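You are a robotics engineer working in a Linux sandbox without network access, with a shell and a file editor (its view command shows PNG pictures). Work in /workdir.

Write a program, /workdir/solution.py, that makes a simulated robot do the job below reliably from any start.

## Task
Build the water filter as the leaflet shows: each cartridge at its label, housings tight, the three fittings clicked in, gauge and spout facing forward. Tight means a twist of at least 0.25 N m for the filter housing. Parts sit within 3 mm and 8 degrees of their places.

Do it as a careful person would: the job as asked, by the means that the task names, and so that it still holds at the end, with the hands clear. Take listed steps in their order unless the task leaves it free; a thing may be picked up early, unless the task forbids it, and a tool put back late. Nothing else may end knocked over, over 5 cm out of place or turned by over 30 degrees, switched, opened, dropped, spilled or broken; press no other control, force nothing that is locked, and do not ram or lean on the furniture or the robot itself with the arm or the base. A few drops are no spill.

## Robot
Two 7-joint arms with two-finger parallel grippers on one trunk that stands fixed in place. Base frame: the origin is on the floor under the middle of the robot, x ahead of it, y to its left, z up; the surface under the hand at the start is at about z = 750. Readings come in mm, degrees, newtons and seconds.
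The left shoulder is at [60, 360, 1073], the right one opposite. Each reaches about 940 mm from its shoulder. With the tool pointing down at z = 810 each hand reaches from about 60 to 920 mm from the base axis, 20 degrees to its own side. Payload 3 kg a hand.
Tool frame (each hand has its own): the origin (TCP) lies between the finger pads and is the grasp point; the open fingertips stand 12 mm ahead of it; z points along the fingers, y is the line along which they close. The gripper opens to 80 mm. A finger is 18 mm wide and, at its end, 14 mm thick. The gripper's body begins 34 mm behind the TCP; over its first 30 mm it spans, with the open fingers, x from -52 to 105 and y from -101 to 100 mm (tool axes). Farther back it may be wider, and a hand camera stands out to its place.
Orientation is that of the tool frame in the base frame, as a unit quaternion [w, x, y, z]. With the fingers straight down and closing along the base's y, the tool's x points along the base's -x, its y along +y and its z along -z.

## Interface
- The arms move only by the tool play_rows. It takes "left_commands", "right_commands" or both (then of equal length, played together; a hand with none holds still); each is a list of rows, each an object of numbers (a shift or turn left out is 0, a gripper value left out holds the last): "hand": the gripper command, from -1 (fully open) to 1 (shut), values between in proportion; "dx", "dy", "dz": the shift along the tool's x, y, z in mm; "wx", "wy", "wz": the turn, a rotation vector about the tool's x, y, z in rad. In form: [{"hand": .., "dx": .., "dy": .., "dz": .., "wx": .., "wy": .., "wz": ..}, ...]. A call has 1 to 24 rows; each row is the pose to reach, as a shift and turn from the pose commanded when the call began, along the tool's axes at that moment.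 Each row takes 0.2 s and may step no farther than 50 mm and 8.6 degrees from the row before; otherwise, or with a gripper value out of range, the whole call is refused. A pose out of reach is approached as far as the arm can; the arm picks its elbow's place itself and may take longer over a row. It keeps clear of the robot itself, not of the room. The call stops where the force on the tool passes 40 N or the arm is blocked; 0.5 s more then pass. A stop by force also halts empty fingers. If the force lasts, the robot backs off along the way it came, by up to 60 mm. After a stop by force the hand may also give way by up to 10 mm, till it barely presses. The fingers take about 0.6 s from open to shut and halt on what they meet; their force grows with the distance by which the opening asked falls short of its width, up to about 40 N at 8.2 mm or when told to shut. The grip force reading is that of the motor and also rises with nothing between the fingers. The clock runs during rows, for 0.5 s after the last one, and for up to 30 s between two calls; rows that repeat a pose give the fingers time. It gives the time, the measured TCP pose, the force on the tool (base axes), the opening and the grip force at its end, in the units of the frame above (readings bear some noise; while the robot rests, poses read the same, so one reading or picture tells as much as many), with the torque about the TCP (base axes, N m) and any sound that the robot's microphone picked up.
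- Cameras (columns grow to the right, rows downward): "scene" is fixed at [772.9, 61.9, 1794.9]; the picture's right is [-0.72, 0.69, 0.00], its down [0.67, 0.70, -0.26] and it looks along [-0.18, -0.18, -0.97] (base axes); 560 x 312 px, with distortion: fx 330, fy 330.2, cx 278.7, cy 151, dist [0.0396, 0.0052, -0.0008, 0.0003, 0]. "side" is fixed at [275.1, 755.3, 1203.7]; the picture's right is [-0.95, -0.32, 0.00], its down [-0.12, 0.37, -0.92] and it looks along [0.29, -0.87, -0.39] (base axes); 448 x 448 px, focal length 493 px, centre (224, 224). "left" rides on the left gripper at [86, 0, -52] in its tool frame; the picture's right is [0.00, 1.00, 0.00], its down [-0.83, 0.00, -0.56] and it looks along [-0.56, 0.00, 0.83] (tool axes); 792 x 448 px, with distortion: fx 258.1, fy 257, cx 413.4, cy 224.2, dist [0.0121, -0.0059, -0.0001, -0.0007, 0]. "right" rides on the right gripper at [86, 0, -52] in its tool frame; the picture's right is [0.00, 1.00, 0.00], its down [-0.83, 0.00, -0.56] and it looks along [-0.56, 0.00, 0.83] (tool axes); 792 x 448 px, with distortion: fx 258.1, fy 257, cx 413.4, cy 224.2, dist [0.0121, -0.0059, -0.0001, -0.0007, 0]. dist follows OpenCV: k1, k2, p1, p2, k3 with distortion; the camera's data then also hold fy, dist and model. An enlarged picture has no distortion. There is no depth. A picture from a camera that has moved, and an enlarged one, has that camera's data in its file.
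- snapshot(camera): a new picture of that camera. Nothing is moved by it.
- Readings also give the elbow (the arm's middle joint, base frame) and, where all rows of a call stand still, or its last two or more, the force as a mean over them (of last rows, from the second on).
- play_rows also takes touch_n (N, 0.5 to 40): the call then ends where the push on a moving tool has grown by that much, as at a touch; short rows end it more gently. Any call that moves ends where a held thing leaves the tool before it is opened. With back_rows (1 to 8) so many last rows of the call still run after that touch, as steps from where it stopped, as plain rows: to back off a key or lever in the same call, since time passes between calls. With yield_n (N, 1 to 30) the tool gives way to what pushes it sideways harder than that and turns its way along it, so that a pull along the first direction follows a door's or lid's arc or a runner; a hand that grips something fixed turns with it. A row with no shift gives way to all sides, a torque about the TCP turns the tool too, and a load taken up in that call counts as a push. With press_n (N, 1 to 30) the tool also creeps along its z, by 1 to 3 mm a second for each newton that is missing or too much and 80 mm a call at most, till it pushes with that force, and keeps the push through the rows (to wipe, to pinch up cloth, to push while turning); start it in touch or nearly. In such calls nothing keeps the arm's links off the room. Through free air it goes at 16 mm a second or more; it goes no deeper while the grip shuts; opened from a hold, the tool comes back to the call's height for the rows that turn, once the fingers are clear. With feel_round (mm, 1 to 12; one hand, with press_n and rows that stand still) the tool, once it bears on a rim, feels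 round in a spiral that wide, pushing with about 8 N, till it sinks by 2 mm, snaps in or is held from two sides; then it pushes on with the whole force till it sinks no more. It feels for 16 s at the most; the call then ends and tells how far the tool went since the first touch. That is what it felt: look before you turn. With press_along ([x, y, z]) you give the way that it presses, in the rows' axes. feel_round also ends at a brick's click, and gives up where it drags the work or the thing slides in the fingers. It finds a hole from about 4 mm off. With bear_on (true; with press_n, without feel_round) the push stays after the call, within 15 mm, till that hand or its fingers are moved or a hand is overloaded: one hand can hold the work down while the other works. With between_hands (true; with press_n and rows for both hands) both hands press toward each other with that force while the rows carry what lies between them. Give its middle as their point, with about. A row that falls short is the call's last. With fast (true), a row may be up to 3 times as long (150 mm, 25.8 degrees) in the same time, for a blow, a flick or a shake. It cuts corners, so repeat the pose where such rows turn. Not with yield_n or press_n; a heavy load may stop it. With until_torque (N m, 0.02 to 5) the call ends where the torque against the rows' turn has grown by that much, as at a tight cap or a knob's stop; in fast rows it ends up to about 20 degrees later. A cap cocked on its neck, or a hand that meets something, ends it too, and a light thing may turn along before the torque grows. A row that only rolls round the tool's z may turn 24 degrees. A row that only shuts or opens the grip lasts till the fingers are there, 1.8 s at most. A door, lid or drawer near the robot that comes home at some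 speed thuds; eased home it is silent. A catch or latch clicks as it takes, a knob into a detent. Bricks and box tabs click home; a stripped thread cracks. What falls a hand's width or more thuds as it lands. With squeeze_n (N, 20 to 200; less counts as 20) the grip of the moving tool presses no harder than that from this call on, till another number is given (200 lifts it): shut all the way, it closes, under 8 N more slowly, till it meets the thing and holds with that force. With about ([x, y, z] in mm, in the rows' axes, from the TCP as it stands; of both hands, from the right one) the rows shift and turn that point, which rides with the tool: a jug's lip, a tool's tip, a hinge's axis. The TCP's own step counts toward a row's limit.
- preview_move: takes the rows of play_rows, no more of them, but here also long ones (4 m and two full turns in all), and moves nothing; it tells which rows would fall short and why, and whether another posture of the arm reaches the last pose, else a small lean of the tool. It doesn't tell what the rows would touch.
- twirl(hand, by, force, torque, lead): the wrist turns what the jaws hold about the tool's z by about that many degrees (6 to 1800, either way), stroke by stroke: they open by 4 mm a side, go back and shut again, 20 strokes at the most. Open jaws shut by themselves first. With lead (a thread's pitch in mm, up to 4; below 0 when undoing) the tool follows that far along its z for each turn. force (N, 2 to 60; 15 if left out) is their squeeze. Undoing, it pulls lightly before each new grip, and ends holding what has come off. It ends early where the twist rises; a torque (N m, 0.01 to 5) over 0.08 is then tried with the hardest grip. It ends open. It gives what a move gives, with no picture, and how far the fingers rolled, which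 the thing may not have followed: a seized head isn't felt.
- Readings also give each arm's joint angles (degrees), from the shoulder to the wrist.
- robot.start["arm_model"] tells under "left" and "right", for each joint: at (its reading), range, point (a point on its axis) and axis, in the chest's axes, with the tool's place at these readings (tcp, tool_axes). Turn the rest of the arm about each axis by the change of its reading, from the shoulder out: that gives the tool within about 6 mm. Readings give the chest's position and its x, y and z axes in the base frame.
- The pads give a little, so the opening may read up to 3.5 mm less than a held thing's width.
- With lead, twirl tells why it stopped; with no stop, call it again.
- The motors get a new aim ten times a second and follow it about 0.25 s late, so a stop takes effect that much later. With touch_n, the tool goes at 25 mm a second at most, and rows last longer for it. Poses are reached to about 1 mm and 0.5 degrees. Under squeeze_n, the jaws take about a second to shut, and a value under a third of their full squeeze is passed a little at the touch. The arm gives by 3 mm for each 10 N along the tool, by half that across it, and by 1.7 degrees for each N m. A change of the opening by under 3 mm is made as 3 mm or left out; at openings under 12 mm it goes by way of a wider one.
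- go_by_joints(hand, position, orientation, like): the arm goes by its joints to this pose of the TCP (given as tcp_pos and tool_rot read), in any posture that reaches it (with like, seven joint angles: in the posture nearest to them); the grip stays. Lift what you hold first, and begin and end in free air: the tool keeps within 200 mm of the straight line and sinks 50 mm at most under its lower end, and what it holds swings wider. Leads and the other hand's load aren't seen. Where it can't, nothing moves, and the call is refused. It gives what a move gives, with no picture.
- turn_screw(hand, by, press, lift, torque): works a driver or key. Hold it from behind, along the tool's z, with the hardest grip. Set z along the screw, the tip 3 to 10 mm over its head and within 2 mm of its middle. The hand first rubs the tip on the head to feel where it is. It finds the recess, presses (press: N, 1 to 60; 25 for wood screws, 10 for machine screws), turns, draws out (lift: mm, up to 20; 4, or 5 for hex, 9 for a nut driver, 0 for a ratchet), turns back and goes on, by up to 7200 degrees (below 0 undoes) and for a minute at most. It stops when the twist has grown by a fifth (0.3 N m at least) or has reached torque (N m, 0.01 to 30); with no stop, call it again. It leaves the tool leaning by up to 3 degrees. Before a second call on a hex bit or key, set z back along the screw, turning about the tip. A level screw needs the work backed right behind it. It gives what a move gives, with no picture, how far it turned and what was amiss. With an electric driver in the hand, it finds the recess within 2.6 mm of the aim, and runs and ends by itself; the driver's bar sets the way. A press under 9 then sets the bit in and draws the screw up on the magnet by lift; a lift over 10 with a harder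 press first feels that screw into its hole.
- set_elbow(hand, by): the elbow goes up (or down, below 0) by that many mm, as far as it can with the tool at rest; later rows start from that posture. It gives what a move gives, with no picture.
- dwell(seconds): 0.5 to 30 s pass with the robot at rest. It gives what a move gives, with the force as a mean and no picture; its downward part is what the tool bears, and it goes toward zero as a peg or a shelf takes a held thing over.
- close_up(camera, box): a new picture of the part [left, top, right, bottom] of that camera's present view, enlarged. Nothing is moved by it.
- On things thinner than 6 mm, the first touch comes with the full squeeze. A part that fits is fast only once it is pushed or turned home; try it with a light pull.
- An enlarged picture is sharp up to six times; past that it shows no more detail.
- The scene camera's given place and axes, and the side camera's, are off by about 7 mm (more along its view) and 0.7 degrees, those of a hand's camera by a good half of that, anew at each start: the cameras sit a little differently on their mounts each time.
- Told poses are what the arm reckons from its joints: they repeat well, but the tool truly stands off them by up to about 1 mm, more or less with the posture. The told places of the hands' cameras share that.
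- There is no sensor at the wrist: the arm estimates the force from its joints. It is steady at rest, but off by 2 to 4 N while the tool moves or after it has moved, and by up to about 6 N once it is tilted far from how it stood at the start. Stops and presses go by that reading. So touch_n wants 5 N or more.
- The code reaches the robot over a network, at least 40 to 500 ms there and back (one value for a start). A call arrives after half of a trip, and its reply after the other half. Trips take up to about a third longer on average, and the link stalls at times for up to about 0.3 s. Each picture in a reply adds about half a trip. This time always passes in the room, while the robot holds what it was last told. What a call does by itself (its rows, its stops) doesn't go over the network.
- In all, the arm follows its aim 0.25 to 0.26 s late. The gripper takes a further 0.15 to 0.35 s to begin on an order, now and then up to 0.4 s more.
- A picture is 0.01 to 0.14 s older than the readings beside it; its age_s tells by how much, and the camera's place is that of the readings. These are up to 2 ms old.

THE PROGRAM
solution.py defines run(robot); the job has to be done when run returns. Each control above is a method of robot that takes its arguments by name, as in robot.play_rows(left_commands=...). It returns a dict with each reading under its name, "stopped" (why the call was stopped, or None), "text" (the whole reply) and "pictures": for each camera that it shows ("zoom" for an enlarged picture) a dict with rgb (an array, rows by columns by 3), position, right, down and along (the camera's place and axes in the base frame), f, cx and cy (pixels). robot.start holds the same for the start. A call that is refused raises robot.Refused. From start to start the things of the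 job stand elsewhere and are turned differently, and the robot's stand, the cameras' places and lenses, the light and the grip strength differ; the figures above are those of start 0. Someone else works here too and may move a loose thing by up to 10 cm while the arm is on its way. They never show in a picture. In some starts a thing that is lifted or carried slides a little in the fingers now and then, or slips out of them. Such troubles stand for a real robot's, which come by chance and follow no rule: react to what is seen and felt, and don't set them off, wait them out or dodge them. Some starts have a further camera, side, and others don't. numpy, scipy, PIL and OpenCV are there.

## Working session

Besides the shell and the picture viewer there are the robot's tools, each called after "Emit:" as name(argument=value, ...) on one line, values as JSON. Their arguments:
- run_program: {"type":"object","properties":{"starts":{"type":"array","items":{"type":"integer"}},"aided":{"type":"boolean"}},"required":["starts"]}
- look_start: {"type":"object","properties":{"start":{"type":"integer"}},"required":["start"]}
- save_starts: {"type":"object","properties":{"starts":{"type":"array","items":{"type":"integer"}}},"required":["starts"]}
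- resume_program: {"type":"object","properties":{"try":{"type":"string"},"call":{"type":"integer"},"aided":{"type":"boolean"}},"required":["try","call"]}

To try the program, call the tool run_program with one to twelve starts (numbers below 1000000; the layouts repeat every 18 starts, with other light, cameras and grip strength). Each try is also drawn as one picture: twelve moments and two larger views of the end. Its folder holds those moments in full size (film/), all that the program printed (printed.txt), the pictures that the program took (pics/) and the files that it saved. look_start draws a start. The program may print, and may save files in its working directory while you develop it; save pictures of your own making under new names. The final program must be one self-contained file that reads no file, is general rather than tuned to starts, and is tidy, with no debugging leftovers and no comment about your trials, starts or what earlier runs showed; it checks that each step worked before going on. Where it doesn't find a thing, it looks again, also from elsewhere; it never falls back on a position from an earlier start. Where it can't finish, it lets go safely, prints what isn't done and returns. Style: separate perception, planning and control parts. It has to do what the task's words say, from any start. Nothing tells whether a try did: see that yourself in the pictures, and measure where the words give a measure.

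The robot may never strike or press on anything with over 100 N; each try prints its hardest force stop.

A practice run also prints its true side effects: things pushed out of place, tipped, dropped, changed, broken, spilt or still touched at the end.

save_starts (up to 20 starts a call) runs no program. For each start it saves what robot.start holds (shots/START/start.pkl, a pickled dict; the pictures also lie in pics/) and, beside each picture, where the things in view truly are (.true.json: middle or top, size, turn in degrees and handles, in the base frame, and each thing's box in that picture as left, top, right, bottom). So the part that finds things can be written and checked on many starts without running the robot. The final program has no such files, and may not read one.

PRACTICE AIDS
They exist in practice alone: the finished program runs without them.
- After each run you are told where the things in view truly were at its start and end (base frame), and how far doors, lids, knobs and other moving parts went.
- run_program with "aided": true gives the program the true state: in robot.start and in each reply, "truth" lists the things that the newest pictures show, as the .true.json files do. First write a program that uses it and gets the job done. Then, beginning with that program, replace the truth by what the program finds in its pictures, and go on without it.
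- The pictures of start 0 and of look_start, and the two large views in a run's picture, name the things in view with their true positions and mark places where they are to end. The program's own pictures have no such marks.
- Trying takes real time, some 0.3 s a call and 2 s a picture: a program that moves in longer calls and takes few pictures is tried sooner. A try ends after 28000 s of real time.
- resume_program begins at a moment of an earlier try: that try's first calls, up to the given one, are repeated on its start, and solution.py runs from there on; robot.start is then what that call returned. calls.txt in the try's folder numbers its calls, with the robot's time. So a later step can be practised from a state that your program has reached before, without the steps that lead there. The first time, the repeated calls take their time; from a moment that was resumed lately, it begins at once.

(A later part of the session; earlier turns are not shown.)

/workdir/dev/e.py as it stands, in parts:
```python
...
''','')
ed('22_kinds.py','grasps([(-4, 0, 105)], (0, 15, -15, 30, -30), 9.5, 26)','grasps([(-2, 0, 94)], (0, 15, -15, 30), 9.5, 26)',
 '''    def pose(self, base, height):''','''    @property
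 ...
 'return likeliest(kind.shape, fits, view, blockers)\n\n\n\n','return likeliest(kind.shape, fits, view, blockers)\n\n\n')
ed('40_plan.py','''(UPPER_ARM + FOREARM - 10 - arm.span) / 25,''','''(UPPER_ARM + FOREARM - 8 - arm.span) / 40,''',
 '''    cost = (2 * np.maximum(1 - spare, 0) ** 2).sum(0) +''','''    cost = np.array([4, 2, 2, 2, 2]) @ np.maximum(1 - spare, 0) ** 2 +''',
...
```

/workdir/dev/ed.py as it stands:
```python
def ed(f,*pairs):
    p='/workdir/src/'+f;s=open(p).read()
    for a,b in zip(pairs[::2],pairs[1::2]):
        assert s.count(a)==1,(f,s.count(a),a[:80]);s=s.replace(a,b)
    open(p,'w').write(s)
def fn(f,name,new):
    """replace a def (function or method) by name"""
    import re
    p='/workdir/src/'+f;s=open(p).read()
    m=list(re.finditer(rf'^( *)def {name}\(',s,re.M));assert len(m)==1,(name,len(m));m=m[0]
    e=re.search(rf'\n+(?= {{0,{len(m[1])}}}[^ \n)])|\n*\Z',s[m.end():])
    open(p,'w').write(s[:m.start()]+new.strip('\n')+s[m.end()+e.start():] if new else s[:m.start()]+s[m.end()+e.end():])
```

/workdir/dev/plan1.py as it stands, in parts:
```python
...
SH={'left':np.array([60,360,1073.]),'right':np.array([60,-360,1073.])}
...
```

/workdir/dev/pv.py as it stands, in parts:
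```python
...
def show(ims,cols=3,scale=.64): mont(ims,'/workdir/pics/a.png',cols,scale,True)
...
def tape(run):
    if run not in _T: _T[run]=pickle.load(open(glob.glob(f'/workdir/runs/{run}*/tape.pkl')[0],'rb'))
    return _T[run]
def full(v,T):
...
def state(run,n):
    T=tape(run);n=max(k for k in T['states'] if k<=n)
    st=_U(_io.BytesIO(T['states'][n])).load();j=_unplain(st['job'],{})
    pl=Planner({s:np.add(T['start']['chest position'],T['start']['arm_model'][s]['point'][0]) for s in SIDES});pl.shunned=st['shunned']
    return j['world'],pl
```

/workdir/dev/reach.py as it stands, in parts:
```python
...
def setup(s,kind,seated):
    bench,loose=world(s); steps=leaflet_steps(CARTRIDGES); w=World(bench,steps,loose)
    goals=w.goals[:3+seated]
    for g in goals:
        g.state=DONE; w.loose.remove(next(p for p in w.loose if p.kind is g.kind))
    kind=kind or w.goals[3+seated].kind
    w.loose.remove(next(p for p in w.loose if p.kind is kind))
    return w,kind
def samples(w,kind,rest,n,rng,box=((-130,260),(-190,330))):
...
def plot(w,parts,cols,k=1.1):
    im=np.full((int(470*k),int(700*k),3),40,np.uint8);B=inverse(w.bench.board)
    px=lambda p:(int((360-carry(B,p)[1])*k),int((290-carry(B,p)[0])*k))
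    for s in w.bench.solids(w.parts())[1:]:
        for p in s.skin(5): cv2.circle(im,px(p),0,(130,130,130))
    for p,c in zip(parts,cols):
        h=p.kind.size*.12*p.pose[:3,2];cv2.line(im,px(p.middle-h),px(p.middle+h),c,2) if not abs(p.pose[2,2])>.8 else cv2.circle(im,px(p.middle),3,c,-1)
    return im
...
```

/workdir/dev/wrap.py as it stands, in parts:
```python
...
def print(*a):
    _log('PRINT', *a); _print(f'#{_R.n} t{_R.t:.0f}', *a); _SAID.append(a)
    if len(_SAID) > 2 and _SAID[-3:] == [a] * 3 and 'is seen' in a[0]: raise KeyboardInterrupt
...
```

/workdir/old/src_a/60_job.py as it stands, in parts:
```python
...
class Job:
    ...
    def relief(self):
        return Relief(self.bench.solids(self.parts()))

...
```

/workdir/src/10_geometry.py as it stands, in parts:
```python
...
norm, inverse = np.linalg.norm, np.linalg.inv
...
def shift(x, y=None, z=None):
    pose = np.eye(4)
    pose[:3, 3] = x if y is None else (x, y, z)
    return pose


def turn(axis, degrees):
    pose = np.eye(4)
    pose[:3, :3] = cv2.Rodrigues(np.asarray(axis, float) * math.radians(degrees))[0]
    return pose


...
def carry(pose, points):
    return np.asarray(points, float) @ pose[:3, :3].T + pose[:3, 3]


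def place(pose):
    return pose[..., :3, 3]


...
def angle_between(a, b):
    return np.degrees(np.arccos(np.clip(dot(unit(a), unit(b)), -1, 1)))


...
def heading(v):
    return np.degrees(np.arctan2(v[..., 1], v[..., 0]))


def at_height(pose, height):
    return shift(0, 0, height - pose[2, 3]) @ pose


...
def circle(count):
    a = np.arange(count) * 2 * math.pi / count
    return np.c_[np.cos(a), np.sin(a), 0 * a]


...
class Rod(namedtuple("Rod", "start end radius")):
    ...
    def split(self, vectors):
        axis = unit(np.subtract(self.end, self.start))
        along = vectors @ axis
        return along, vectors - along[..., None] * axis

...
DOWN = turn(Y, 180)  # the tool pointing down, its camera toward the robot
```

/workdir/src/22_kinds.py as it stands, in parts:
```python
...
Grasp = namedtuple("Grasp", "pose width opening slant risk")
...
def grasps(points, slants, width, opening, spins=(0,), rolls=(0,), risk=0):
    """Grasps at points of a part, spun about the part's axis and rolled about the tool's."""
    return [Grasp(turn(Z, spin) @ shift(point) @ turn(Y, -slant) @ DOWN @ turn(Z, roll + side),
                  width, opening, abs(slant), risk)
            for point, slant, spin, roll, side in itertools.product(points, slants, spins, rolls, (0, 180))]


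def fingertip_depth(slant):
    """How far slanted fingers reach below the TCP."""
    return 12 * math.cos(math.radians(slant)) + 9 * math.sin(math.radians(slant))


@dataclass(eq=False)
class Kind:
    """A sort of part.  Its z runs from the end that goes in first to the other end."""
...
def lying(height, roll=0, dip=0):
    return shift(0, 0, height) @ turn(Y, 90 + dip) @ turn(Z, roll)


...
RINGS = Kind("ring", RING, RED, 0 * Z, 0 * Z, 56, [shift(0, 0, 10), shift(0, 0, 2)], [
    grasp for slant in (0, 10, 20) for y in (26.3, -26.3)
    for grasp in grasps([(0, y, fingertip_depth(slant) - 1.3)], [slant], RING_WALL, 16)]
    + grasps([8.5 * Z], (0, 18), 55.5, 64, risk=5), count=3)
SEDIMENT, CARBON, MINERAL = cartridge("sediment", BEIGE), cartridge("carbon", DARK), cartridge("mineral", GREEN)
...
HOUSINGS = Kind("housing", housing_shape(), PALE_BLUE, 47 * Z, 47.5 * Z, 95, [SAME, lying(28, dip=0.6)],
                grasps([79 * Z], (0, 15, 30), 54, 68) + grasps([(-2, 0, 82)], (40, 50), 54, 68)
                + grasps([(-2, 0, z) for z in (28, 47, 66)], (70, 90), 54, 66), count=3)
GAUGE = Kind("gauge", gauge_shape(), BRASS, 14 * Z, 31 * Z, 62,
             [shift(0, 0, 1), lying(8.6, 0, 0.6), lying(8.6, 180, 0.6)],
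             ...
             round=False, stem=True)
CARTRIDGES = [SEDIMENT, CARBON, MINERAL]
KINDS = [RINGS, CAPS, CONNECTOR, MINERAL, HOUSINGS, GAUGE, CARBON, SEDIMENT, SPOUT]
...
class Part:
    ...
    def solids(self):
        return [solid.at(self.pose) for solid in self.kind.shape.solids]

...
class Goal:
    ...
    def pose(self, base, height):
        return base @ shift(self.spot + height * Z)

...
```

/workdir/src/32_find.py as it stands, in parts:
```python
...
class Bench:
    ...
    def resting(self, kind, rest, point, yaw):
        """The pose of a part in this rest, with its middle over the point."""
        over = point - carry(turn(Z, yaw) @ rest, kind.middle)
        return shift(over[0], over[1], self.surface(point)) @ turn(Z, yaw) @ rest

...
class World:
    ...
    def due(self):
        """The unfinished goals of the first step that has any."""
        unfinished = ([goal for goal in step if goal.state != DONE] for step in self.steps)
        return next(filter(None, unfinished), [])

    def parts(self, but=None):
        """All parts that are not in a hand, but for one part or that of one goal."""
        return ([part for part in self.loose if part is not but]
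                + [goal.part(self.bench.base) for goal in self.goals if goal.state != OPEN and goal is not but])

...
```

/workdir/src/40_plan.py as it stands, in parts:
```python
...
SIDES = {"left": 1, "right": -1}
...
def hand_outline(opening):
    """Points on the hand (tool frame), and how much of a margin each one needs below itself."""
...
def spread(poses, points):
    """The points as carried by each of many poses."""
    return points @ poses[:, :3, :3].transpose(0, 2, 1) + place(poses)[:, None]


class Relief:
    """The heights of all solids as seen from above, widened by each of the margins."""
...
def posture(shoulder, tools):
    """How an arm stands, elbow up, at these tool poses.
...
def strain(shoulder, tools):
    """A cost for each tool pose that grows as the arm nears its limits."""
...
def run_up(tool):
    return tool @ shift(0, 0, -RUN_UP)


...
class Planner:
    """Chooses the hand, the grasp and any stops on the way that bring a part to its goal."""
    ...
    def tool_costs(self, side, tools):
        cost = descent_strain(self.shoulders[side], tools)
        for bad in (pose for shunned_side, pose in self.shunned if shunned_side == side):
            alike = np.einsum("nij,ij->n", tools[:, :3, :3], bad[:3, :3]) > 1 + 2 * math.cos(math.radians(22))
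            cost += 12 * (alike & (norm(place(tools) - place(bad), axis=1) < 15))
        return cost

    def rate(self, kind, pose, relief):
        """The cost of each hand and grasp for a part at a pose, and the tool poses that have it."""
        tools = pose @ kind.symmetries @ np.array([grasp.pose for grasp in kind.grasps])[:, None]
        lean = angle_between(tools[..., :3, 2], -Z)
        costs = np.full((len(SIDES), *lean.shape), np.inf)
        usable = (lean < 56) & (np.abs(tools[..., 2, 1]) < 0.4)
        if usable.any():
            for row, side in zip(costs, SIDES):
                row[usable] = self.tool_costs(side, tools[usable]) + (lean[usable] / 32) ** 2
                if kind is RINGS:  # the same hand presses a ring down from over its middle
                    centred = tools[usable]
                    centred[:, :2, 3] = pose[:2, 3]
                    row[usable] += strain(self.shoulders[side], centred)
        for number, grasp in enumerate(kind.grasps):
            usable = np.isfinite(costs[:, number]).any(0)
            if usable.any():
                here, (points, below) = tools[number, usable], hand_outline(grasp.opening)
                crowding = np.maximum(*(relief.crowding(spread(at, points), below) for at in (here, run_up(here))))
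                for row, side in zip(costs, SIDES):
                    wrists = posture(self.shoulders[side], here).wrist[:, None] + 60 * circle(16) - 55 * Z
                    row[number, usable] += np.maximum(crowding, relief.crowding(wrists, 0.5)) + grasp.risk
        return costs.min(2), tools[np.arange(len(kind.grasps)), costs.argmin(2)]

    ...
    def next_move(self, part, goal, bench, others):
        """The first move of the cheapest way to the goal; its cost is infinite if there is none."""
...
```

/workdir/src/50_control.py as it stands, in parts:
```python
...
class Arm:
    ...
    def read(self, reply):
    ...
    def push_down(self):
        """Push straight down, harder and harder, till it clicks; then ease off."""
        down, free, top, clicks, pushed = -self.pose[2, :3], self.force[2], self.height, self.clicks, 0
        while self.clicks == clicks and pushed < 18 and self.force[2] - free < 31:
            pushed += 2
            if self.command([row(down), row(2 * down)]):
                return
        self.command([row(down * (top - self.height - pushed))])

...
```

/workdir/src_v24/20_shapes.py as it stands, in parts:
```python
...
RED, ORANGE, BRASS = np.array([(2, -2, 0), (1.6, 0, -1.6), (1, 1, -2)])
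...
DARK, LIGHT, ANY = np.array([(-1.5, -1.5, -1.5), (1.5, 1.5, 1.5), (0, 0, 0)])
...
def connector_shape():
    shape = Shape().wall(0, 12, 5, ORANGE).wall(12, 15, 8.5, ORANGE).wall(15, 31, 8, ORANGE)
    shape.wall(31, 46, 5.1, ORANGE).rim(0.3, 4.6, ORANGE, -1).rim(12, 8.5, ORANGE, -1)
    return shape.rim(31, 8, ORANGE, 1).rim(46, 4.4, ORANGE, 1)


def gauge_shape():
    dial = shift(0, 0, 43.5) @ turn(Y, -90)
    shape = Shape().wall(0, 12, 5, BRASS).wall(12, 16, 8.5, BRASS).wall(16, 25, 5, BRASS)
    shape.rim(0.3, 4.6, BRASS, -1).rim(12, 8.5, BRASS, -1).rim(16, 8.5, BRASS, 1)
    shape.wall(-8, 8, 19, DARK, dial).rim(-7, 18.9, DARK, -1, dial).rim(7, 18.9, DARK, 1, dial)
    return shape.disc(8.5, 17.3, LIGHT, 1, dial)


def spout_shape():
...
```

```bash
cd /workdir; cat src/10_geometry.py | sed -n 1,175p; cat dev/truths.py | head -30
```

```text
"""Build the water filter of the leaflet with the two-armed robot.

Lengths are mm and angles degrees; a pose is a 4 x 4 matrix.  The file has six parts:
geometry, the kit (shapes and grasps), perception, planning, control and the job.
"""
import contextlib
import functools
import itertools
import math
import re
from collections import Counter, namedtuple
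from dataclasses import dataclass, field

import cv2
import numpy as np
from scipy.interpolate import CubicSpline
from scipy.spatial.transform import Rotation

cv2.setNumThreads(1)

# ======================================================================================
# Geometry
# ======================================================================================

X, Y, Z = np.eye(3)
SAME = np.eye(4)
norm, inverse = np.linalg.norm, np.linalg.inv


def unit(v):
    return v / np.maximum(norm(v, axis=-1, keepdims=True), 1e-9)


def shift(x, y=None, z=None):
    pose = np.eye(4)
    pose[:3, 3] = x if y is None else (x, y, z)
    return pose


def turn(axis, degrees):
    pose = np.eye(4)
    pose[:3, :3] = cv2.Rodrigues(np.asarray(axis, float) * math.radians(degrees))[0]
    return pose


def around(point, rotation):
    return shift(point) @ rotation @ shift(-np.asarray(point, float))


def carry(pose, points):
    return np.asarray(points, float) @ pose[:3, :3].T + pose[:3, 3]


def place(pose):
    return pose[..., :3, 3]


def rotation_vector(pose):
    return Rotation.from_matrix(pose[:3, :3]).as_rotvec()


def twist(step, pivot):
    """The motion made of a shift step[:3] and a turn step[3:] (rad) about pivot."""
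    return shift(step[:3]) @ around(pivot, turn(step[3:], math.degrees(1)))


def untwist(motion, pivot):
    return np.r_[carry(motion, pivot) - pivot, rotation_vector(motion)]


def dot(a, b):
    return (a * b).sum(-1)


def angle_between(a, b):
    return np.degrees(np.arccos(np.clip(dot(unit(a), unit(b)), -1, 1)))


def tilt(a, b):
    """The shortest turn from one direction to another."""
    return turn(unit(np.cross(a, b)), angle_between(a, b))


def gap(a, b):
    """The mm and the degrees between two poses."""
    return norm(place(a) - place(b)), math.degrees(norm(rotation_vector(inverse(a) @ b)))


def heading(v):
    return np.degrees(np.arctan2(v[..., 1], v[..., 0]))


def at_height(pose, height):
    return shift(0, 0, height - pose[2, 3]) @ pose


def level(pose):
    return shift(place(pose)) @ turn(Z, heading(pose[:3, 0]))


def wrapped(degrees, middle=0):
    return (degrees - middle + 180) % 360 - 180 + middle


def circle(count):
    a = np.arange(count) * 2 * math.pi / count
    return np.c_[np.cos(a), np.sin(a), 0 * a]


def lattice(*axes):
    return np.stack(np.meshgrid(*axes, indexing="ij"), -1).reshape(-1, len(axes)).astype(float)


def spaced(low, high, step):
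    return np.linspace(low, high, math.ceil((high - low) / step) + 1)


def patch(half, step):
    """Level offsets that cover a square."""
    ticks = np.arange(-round(half / step), round(half / step) + 1) * step
    return lattice(ticks, ticks, [0])


class Rod(namedtuple("Rod", "start end radius")):
    """A solid cylinder with flat ends."""

    def at(self, pose):
        return Rod(carry(pose, self.start), carry(pose, self.end), self.radius)

    def split(self, vectors):
        axis = unit(np.subtract(self.end, self.start))
        along = vectors @ axis
        return along, vectors - along[..., None] * axis

    def distance(self, points):
        along, across = self.split(points - self.start)
        half = math.dist(self.start, self.end) / 2
        a, b = np.abs(along - half) - half, norm(across, axis=-1) - self.radius
        return np.hypot(np.maximum(a, 0), np.maximum(b, 0)) + np.minimum(np.maximum(a, b), 0)

    def skin(self, step):
        length = math.dist(self.start, self.end)
        hoop = circle(math.ceil(2 * math.pi * self.radius / step))
        wall = [self.radius * hoop + z * Z for z in spaced(0, length, step)]
        ends = [radius * hoop + z * Z for radius in spaced(0, self.radius, step)[:-1] for z in (0, length)]
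        return carry(shift(self.start) @ tilt(Z + 1e-6 * X, self.end - self.start), np.vstack(wall + ends))

    def hides(self, points, eye, skin=0.7):
        pz, pr = self.split(points - self.start)
        dz, dr = self.split(eye - points)
        a, b = (dr * dr).sum(1) + 1e-9, (pr * dr).sum(1)
        square = b * b - a * ((pr * pr).sum(1) - (self.radius - skin) ** 2)
        root = np.sqrt(np.maximum(square, 0))
        dz = np.where(np.abs(dz) < 1e-9, 1e-9, dz)
        near, far = (skin - pz) / dz, (math.dist(self.start, self.end) - skin - pz) / dz
        first = np.maximum(np.maximum((-b - root) / a, np.minimum(near, far)), 0)
        last = np.minimum(np.minimum((-b + root) / a, np.maximum(near, far)), 1)
        return last > first


class Block(namedtuple("Block", "low high pose", defaults=[SAME])):
    """A solid box between two corners, given in the frame pose."""

    def at(self, pose):
        return Block(self.low, self.high, pose @ self.pose)

    def skin(self, step):
        ticks = [spaced(low, high, step) for low, high in zip(self.low, self.high)]
        faces = [lattice(*ticks[:k], ticks[k][[0, -1]], *ticks[k + 1:]) for k in range(3)]
        return carry(self.pose, np.vstack(faces))


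DOWN = turn(Y, 180)  # the tool pointing down, its camera toward the robot


import json,glob
def truth(s):
    out={}
    for f in sorted(glob.glob(f'/workdir/shots/{s}/pics/*.true.json')):
        for t in json.load(open(f))['things']:
            out[(t['name'],tuple(t.get('centre',t.get('top',[0]))))]=t
    return list(out.values())
```

```bash
cd /workdir/dev; cat > cover.py <<'E'
"""cover.py KIND[,KIND] LAYOUTS N : which dropped poses have a grasp"""
from reach import *
SEATED={'sediment':0,'carbon':1,'mineral':2,'housing':7,'gauge':9,'connector':10,'spout':11}
BOX={'gauge':((-150,150),(40,330)),'connector':((-150,150),(40,330)),'spout':((-150,150),(-330,-40)),'housing':((-130,220),(-300,330))}
if __name__=='__main__':
    ims=[];P=Planner(SH)
    for name in sys.argv[1].split(','):
      for s in map(int,sys.argv[2].split(',')):
        w,kind=setup(s,KN[name],SEATED[name]);rng=np.random.default_rng(1);parts=[];t0=time.time()
        for rest in kind.rests[1:]:
            p,rel=samples(w,kind,rest,int(sys.argv[3])//len(kind.rests[1:]),rng,BOX.get(name,((-130,220),(-190,330))));parts+=p
        ok=np.array([P.rate(kind,p.pose,rel)[0].min() for p in parts])
        print(name,s,'graspable',np.isfinite(ok).mean().round(2),'easy',(ok<8).mean().round(2),round(time.time()-t0),flush=True)
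        ims.append(plot(w,parts,[(0,200,0) if c<8 else (220,220,0) if c<99 else (255,40,40) for c in ok]))
    show(ims,2,1)
E
python cover.py connector,gauge,spout 0,12 300
```

```text
connector 0 graspable 0.9 easy 0.89 9
connector 12 graspable 0.89 easy 0.87 7
gauge 0 graspable 0.93 easy 0.92 9
gauge 12 graspable 0.91 easy 0.91 9
spout 0 graspable 0.77 easy 0.75 3
spout 12 graspable 0.76 easy 0.74 3
```

View /workdir/pics/a.png

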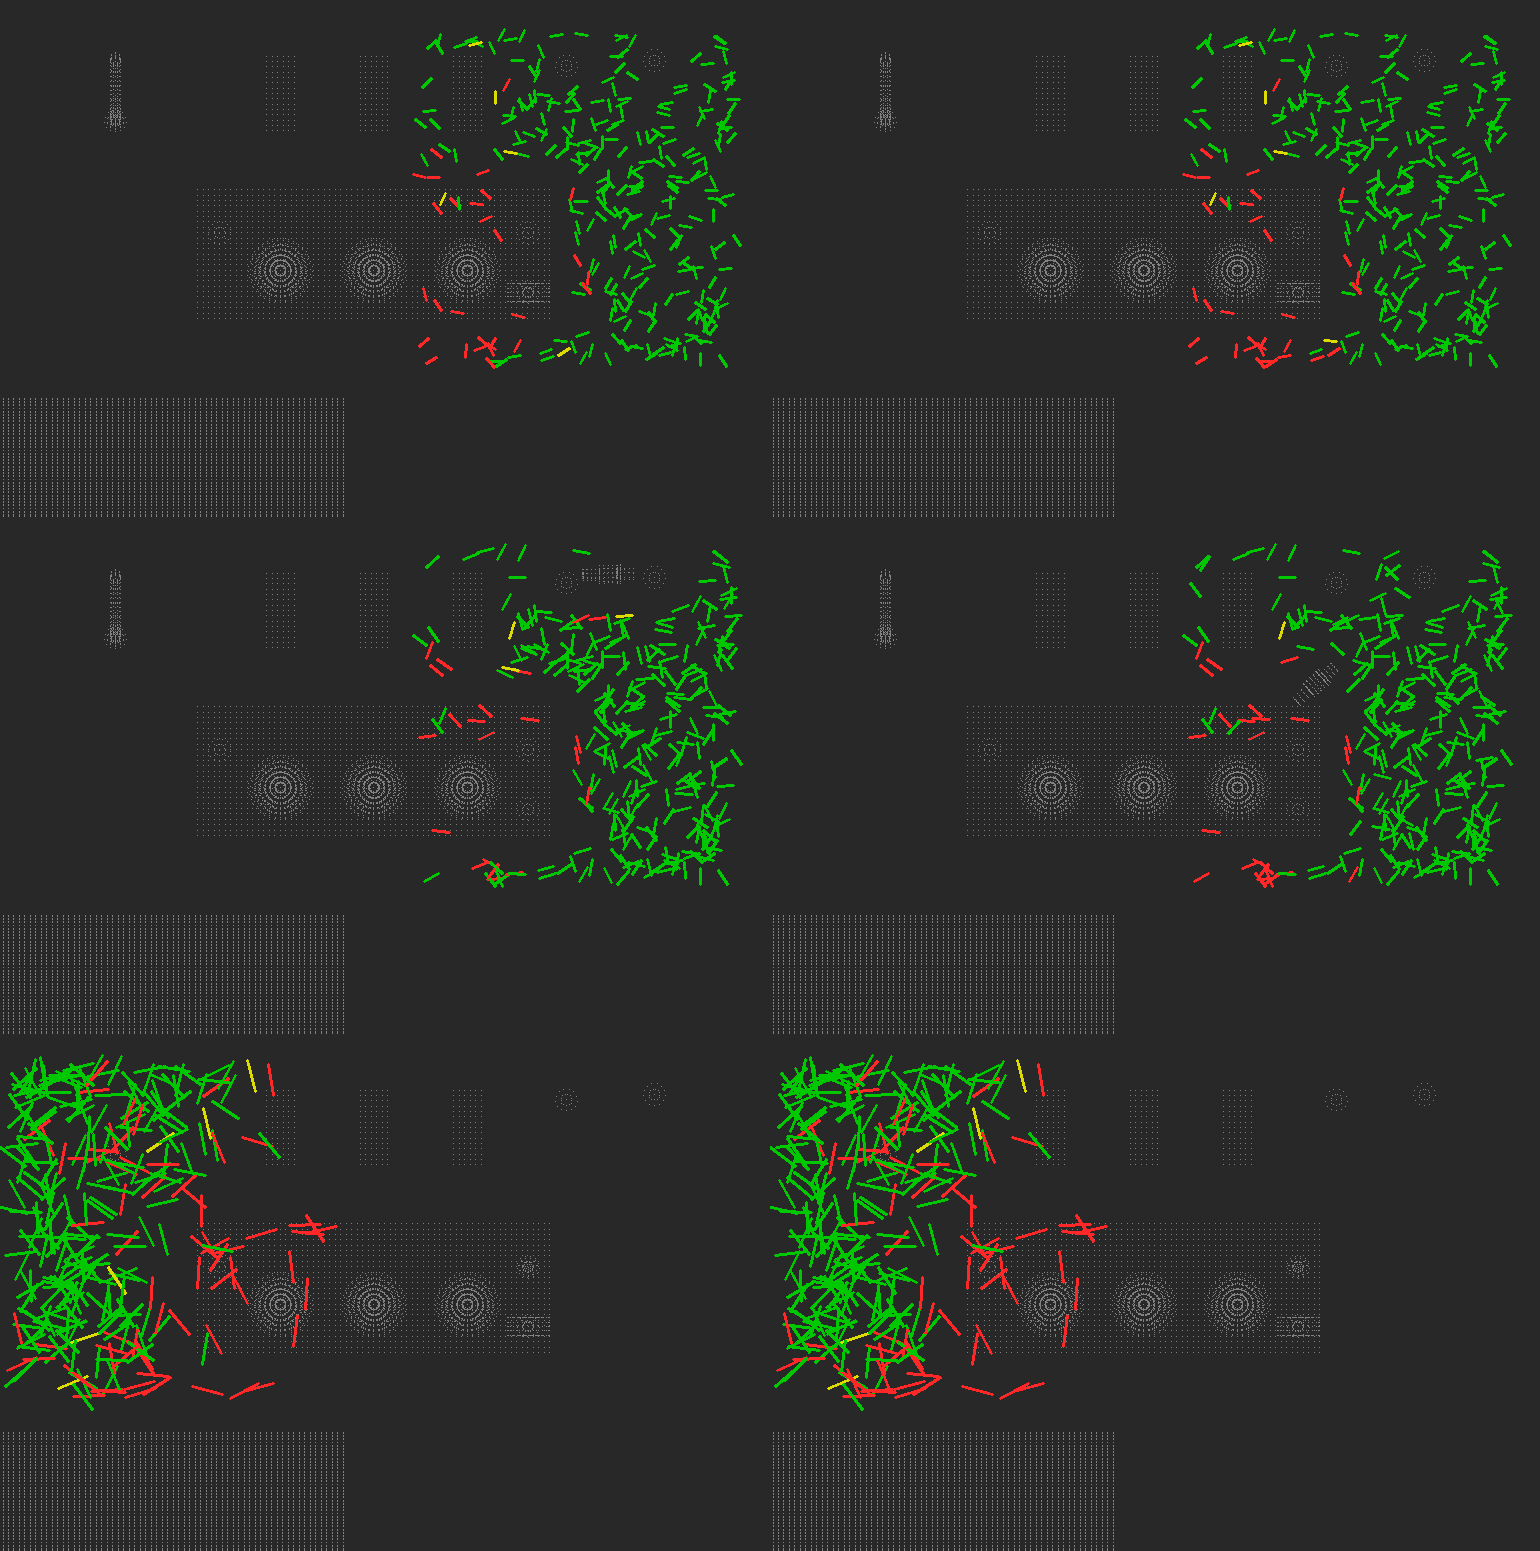

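```bash
cd /workdir; rm -rf src_v28; cp -r src src_v28; cd dev; cat > a.py <<'E'
from ed import *
fn('40_plan.py','rate','''
    def rate(self, kind, pose, relief):
        """The cost of each hand and grasp for a part at a pose, and the tool poses that have it."""
        tools = pose @ kind.symmetries @ np.array([grasp.pose for grasp in kind.grasps])[:, None]
        openings, risks = np.array([[(grasp.opening, grasp.risk)] for grasp in kind.grasps]).transpose(2, 0, 1)
        lean = angle_between(tools[..., :3, 2], -Z)
        awkward = np.where((lean < 56) & (np.abs(tools[..., 2, 1]) < 0.4), (lean / 32) ** 2 + risks, np.inf)
        costs = np.full((len(SIDES), *lean.shape), np.inf)
        for opening in np.unique(openings[np.isfinite(awkward).any(1)]):
            usable, (points, below) = np.isfinite(awkward) & (openings == opening), hand_outline(opening)
            here = tools[usable]
            crowding = np.maximum(*(relief.crowding(spread(at, points), below) for at in (here, run_up(here))))
            for cost, (side, shoulder) in zip(costs, self.shoulders.items()):
                wrists = posture(shoulder, here).wrist[:, None] + 60 * circle(16) - 55 * Z
                cost[usable] = self.tool_costs(side, here) + np.maximum(crowding, relief.crowding(wrists, 0.5))
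                if kind is RINGS:  # the same hand presses a ring down from over its middle
                    centred = here.copy()
                    centred[:, :2, 3] = pose[:2, 3]
                    cost[usable] += strain(shoulder, centred)
        costs += awkward
        return costs.min(2), tools[np.arange(len(kind.grasps)), costs.argmin(2)]
''')
ed('22_kinds.py','''@dataclass(eq=False)
class Kind:''','''def pinches(rests, marks, width, opening):
    """Grasps that get a lying part out of a tight place; a mark is a point and a heading for the pads."""
    def pinch(rest, point, yaw, lean, side):
        tcp = at_height(shift(carry(rest, point)), fingertip_depth(abs(lean)) + 1.5)
        along = heading(carry(rest, point + Z) - carry(rest, point))
        mirrored = -1 if (rest[:3, :3] @ (X + Y))[1] < 0 else 1
        return inverse(rest) @ tcp @ turn(Z, along + mirrored * yaw) @ turn(Y, lean) @ DOWN @ turn(Z, side)

    return [Grasp(pinch(rest, np.array([x, 0, z]), yaw, lean, side), width, opening, 90, 3)
            for rest, (x, z, yaw), lean, side in itertools.product(rests, marks, (0, 25, -25, 48, -48), (0, 180))]


@dataclass(eq=False)
class Kind:''')
s=open('../src/22_kinds.py').read()
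a=s.index('GAUGE = Kind(');b=s.index('CARTRIDGES = [')
s=s[:a]+'''IN_HOLDER = shift(0, 0, 1)
GAUGE_LYING, CONNECTOR_LYING = [lying(8.6, 0, 0.6), lying(8.6, 180, 0.6)], [lying(9, dip=2)]
SPOUT_LYING = [lying(7.5, 90, 1), lying(7.5, -90, 1)]
GAUGE = Kind("gauge", gauge_shape(), BRASS, 14 * Z, 31 * Z, 62, [IN_HOLDER, *GAUGE_LYING],
             grasps([50 * Z], (0, 15, 28), 16, 30, (90, -90)) + grasps([(-7.5, 0, 45)], (45,), 37.5, 50, (0, 180))
             + grasps([(-5, 0, 43.5)], (90,), 37.5, 50, (0, 180), range(-45, 46, 15))
             + pinches(GAUGE_LYING, [(0, 43.5, yaw) for yaw in (0, 22, -22, 45, -45)], 37.5, 46)
             + pinches(GAUGE_LYING, [(0, 11, 0)], 16, 25) + pinches(GAUGE_LYING, [(0, 31.2, 90)], 62, 71),
             round=False, stem=True)
CONNECTOR = Kind("connector", connector_shape(), ORANGE, 23 * Z, 23 * Z, 46, [IN_HOLDER, *CONNECTOR_LYING],
                 grasps([31 * Z], (0, 15, 30), 15.5, 28) + grasps([(-7.5, 0, 30)], (45,), 15.5, 28)
                 + grasps([(-5, 0, z) for z in (14, 23, 32)], (90,), 15.8, 25)
                 + pinches(CONNECTOR_LYING, [(0, 8, 0), (0, 20, 0), (0, 33, 0)], 15.8, 24)
                 + pinches(CONNECTOR_LYING, [(0, 23, 90)], 45, 54), stem=True)
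SPOUT = Kind("spout", spout_shape(), LIGHT, np.array([-28, 0, 114]), np.array([-27, 0, 59]), 118,
             [IN_HOLDER, *SPOUT_LYING], grasps([(-4, 0, 99)], (0, 15, -15, 30), 9.5, 26)
             + grasps([(-8.5, 0, 34)], (45,), 14.5, 28, (90, -90)) + grasps([(-6, 0, 34)], (90,), 14.5, 28, (90, -90))
             + pinches(SPOUT_LYING, [(0, 20, 0), (0, 36, 0)], 14.5, 24)
             + pinches(SPOUT_LYING, [(0, 58, 0), (0, 76, 0), (-6.5, 103.5, -35), (-32, 114, 90), (-57.4, 88, 0)], 10, 19),
             round=False, stem=True)
'''+s[b:]
open('../src/22_kinds.py','w').write(s)
E
python a.py; cat > a.py <<'E'
from pv import *
for g in SPOUT.grasps[-100::10]: print(place(g.pose),g.pose[:3,0].round(2),g.pose[:3,2].round(2))
print(len(hand_outline(20)[0]))
E
python a.py; python cover.py connector,gauge,spout 0,12 300
```

```text
[-0.    7.01 57.88] [ 0.   -0.02 -1.  ] [ 0.   -1.    0.02]
[-0.    7.33 75.87] [ 0.   -0.02 -1.  ] [ 0.   -1.    0.02]
[ -6.5    7.81 103.36] [ 0.57 -0.01 -0.82] [-0.   -1.    0.02]
[-32.     7.99 113.86] [-1. -0. -0.] [ 0.   -1.    0.02]
[-57.4    7.53  87.87] [ 0.   -0.02 -1.  ] [ 0.   -1.    0.02]
[-0.   -7.01 57.88] [ 0.    0.02 -1.  ] [0.   1.   0.02]
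[-0.   -7.33 75.87] [ 0.    0.02 -1.  ] [0.   1.   0.02]
[ -6.5   -7.81 103.36] [ 0.57  0.01 -0.82] [-0.    1.    0.02]
[-32.    -7.99 113.86] [-1.  0. -0.] [0.   1.   0.02]
[-57.4   -7.53  87.87] [ 0.    0.02 -1.  ] [0.   1.   0.02]
1194
connector 0 graspable 0.95 easy 0.93 26
connector 12 graspable 0.92 easy 0.9 26
gauge 0 graspable 0.98 easy 0.96 11
gauge 12 graspable 0.96 easy 0.93 11
spout 0 graspable 0.99 easy 0.98 10
spout 12 graspable 0.99 easy 0.97 10
```

View /workdir/pics/a.png

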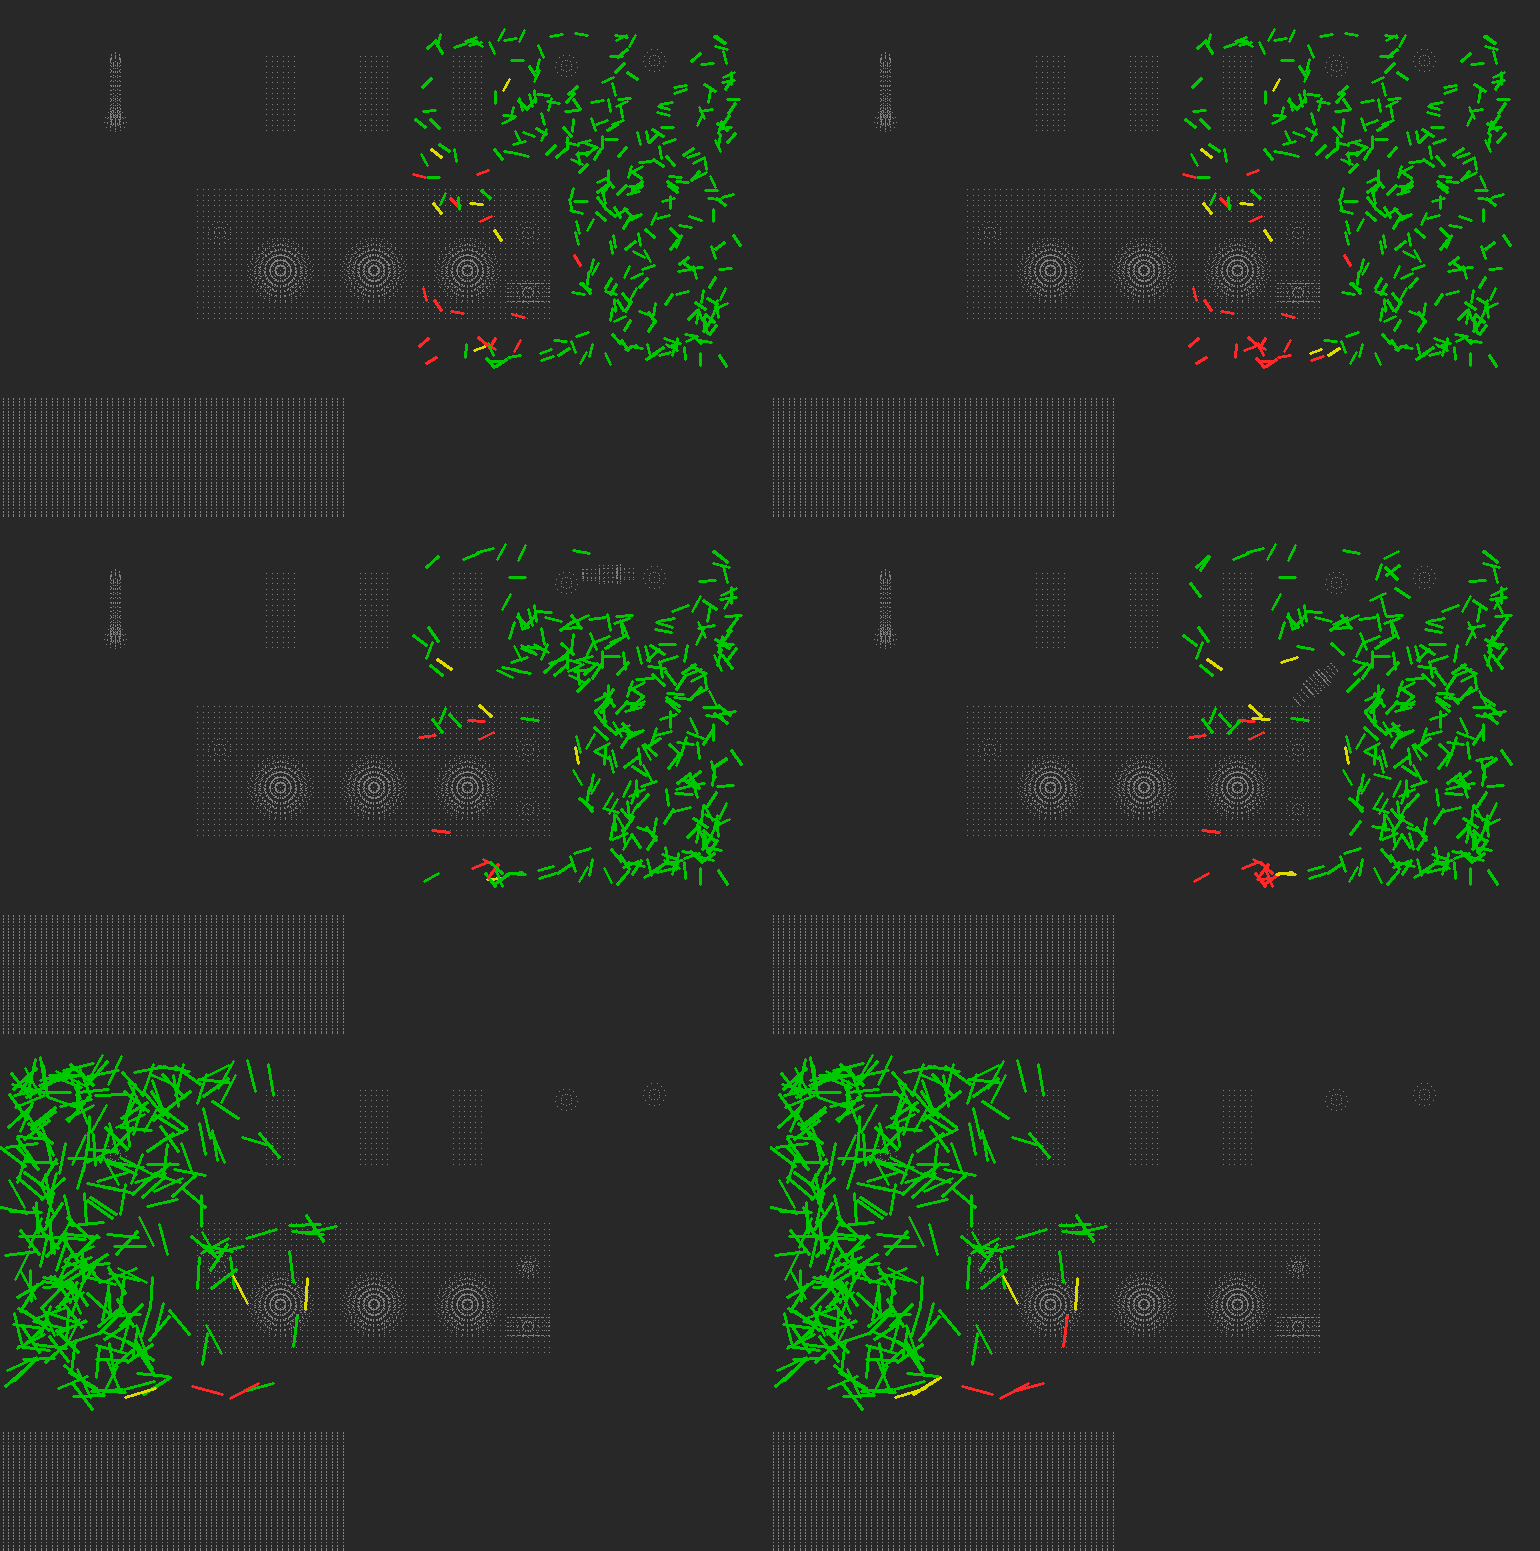

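```bash
cd /workdir/dev; cat > a.py <<'E'
from ed import *
fn('22_kinds.py','pinches','''
def pinches(rests, marks, width, opening, risk=0):
    """Grasps on a thin part that lies flat, at marks (x, z, turn from crosswise) on it and leaning either way."""
    return [Grasp(inverse(rest) @ at_height(shift(carry(rest, (x, 0, z))), fingertip_depth(abs(lean)) + 1.5)
                  @ turn(Z, yaw) @ turn(Y, lean) @ DOWN @ turn(Z, side), width, opening, 90, risk)
            for rest, (x, z, yaw), lean, side in itertools.product(rests, marks, (0, 25, -25, 48, -48), (0, 180))]
''')
s=open('../src/22_kinds.py').read()
a=s.index('GAUGE = Kind(');b=s.index('CARTRIDGES = [')
s=s[:a]+'''GAUGE = Kind("gauge", gauge_shape(), BRASS, 14 * Z, 31 * Z, 62, [IN_HOLDER, *GAUGE_LYING],
             grasps([50 * Z], (0, 15, 28), 16, 30, (90, -90)) + grasps([(-7.5, 0, 45)], (45,), 37.5, 50, (0, 180))
             + pinches(GAUGE_LYING, [(0, 43.5, yaw) for yaw in range(-45, 46, 15)], 37.5, 48)
             + pinches(GAUGE_LYING, [(0, 12, 0)], 16, 25, 1) + pinches(GAUGE_LYING, [(0, 31.2, 90)], 62, 71, 3),
             round=False, stem=True)
CONNECTOR = Kind("connector", connector_shape(), ORANGE, 23 * Z, 23 * Z, 46, [IN_HOLDER, *CONNECTOR_LYING],
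                 grasps([31 * Z], (0, 15, 30), 15.5, 28) + grasps([(-7.5, 0, 30)], (45,), 15.5, 28)
                 + pinches(CONNECTOR_LYING, [(0, 8, 0), (0, 20, 0), (0, 33, 0)], 15.8, 25)
                 + pinches(CONNECTOR_LYING, [(0, 23, 90)], 45, 54, 1), stem=True)
SPOUT = Kind("spout", spout_shape(), LIGHT, np.array([-28, 0, 114]), np.array([-27, 0, 59]), 118,
             [IN_HOLDER, *SPOUT_LYING],
             grasps([(-4, 0, 99)], (0, 15, -15, 30), 9.5, 26) + grasps([(-8.5, 0, 34)], (45,), 14.5, 28, (90, -90))
             + pinches(SPOUT_LYING, [(0, 20, 0), (0, 35, 0)], 14.5, 26)
             + pinches(SPOUT_LYING, [(0, 58, 0), (0, 78, 0), (-32, 114, 90), (-57.4, 88, 0)], 9.8, 20, 2),
             round=False, stem=True)
'''+s[b:]
open('../src/22_kinds.py','w').write(s)
ed('50_control.py','pushed < 18 and','pushed < 30 and')
E
python a.py; cat > a.py <<'E'
from pv import *
def d(m): return f"{m.side} cost{m.cost:.1f} w{m.grasp.width} at{place(m.grasp.pose)} pick{place(m.pick)}{m.pick[:3,2]} drop{place(m.drop)}{m.drop[:3,2]} goal{m.goal is not None}"
for run in ('028_start84','028_start66'):
    print(run,sorted(tape(run)['states'])[-8:])
    w,P=state(run,9999);g=w.due()[0];p=next(p for p in w.loose if p.kind is g.kind)
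    for k in range(4):
        t0=time.time();m=P.next_move(p,g,w.bench,w.parts(but=p));print(d(m),round(time.time()-t0))
        if m.goal or np.isinf(m.cost): break
        p.pose=m.drop@inverse(m.grasp.pose)
E
python a.py; python cover.py connector,gauge,spout,housing 0 300
```

```text
028_start84 [390, 414, 420, 438, 496, 522, 535, 547]
left cost15.7 w15.8 at[-4.78  0.    7.83] pick[649.01 213.17 768.5 ][ 0.  0. -1.] drop[657.19 327.32 768.5 ][ 0.  0. -1.] goalFalse 9
left cost9.4 w15.5 at[-7.5  0.  30. ] pick[668.31 346.59 770.45][-0.37 -0.63 -0.68] drop[719.46 210.83 813.58][ 0.35 -0.61 -0.71] goalTrue 8
028_start66 [524, 552, 570, 597, 627, 654, 666, 678]
right cost13.6 w9.8 at[ -0.   -10.08  77.82] pick[ 597.96 -117.3   774.49][ 0.57 -0.38 -0.73] drop[ 626.1  -178.08  833.82][-0.34  0.59 -0.73] goalFalse 5
right cost1.5 w9.5 at[-4.  0. 99.] pick[ 617.6  -171.35  855.  ][ 0.  0. -1.] drop[720.09 -74.83 882.68][ 0. -0. -1.] goalTrue 0
connector 0 graspable 0.95 easy 0.94 25
gauge 0 graspable 0.98 easy 0.97 11
spout 0 graspable 0.99 easy 0.98 8
housing 0 graspable 0.9 easy 0.88 8
```

View /workdir/pics/a.png

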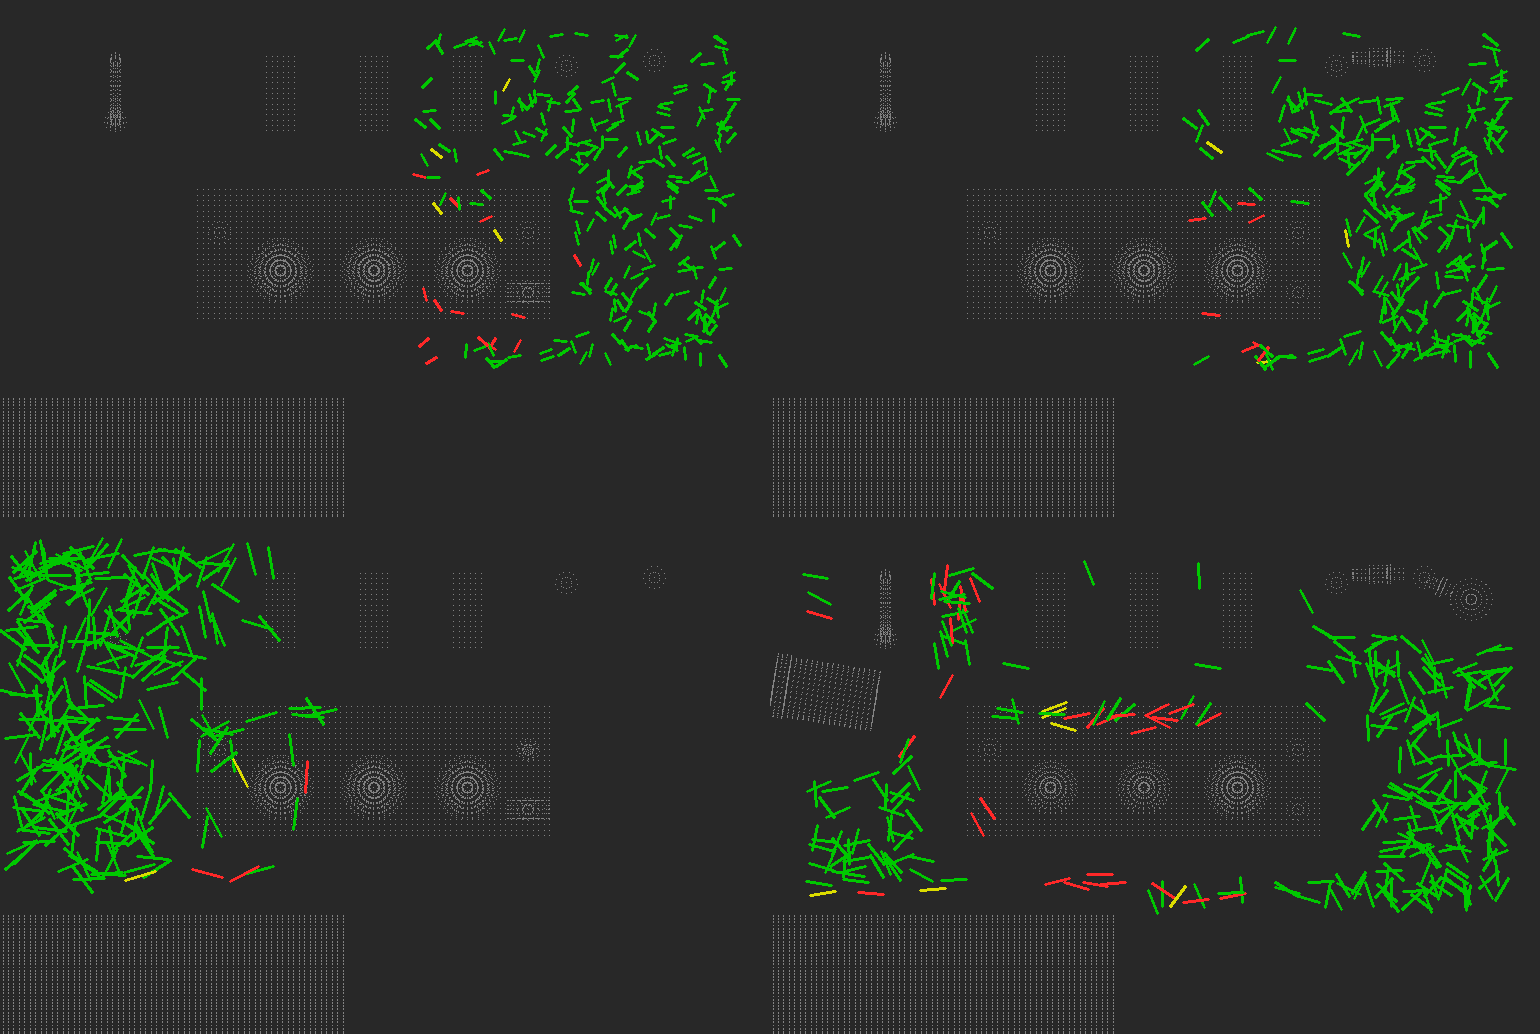

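```bash
cd /workdir/dev; cat > a.py <<'E'
from reach import *
P=Planner(SH)
def test(kind,label,gap0):
  for s in (0,4):
    for seated in ((6,8) if kind is HOUSINGS else (0,2)):
        w,k=setup(s,kind if kind is HOUSINGS else None,seated);rel=Relief(w.bench.solids(w.parts()));out=[]
        for y in range(-150,151,30):
            row=''
            for x,yaw in ((-7-gap0,90),(-7-gap0,-90),(-15-gap0,90),(-20-gap0,75),(-20-gap0,105)):
                c=P.rate(k,w.bench.resting(k,k.rests[1],carry(w.bench.board,[x,y,0]),yaw),rel)[0].min()
                row+='#' if np.isinf(c) else 'o' if c>8 else '.'
            out.append(row)
        print(label,s,seated,*out)
test(HOUSINGS,'now',28.5)
HOUSINGS.grasps+=grasps([(-10,0,z) for z in (15,47,80)],(90,),54,61,risk=2)+grasps([(-8,0,80)],(45,60),54,61,risk=2)+grasps([(-8,0,15)],(120,135),55,63,risk=2)
test(HOUSINGS,'narrow',28.5)
test(SEDIMENT,'cart',20.3)
E
python a.py
```

```text
now 0 6 ..... ..... ####. oo... ##... ###oo ##... oo... ###.# ..... .....
now 0 8 ..... ..... ####. ##... ##... ##### ##o.. ##... ##### ..... .....
now 4 6 ..... ..... ####. oo... ##... ###oo ##... oo... ###.# ..... .....
now 4 8 ..... ..... ####. ##... ##... ##### ##o.. ##... ##### ..... .....
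narrow 0 6 ..... ..... .o... oo... ##... ##... ##... oo... ..... ..... .....
narrow 0 8 ..... ..... .o... ##... ##... ##... ##o.. ##... ..... ..... .....
narrow 4 6 ..... ..... .o... oo... ##... ##... ##... oo... ..... ..... .....
narrow 4 8 ..... ..... .o... ##... ##... ##... ##o.. ##... ..... ..... .....
cart 0 0 ..... ..... ..... ..... ..... ..... ..... ..... ..... ..... .....
cart 0 2 ..... ..... ..... ..... ..... ..... ..... ..... ..... ..... .....
cart 4 0 ..... ..... ..... ..... ..... ..... ..... ..... ..... ..... .....
cart 4 2 ..... ..... ..... ..... ..... ..... ..... ..... ..... ..... .....
```

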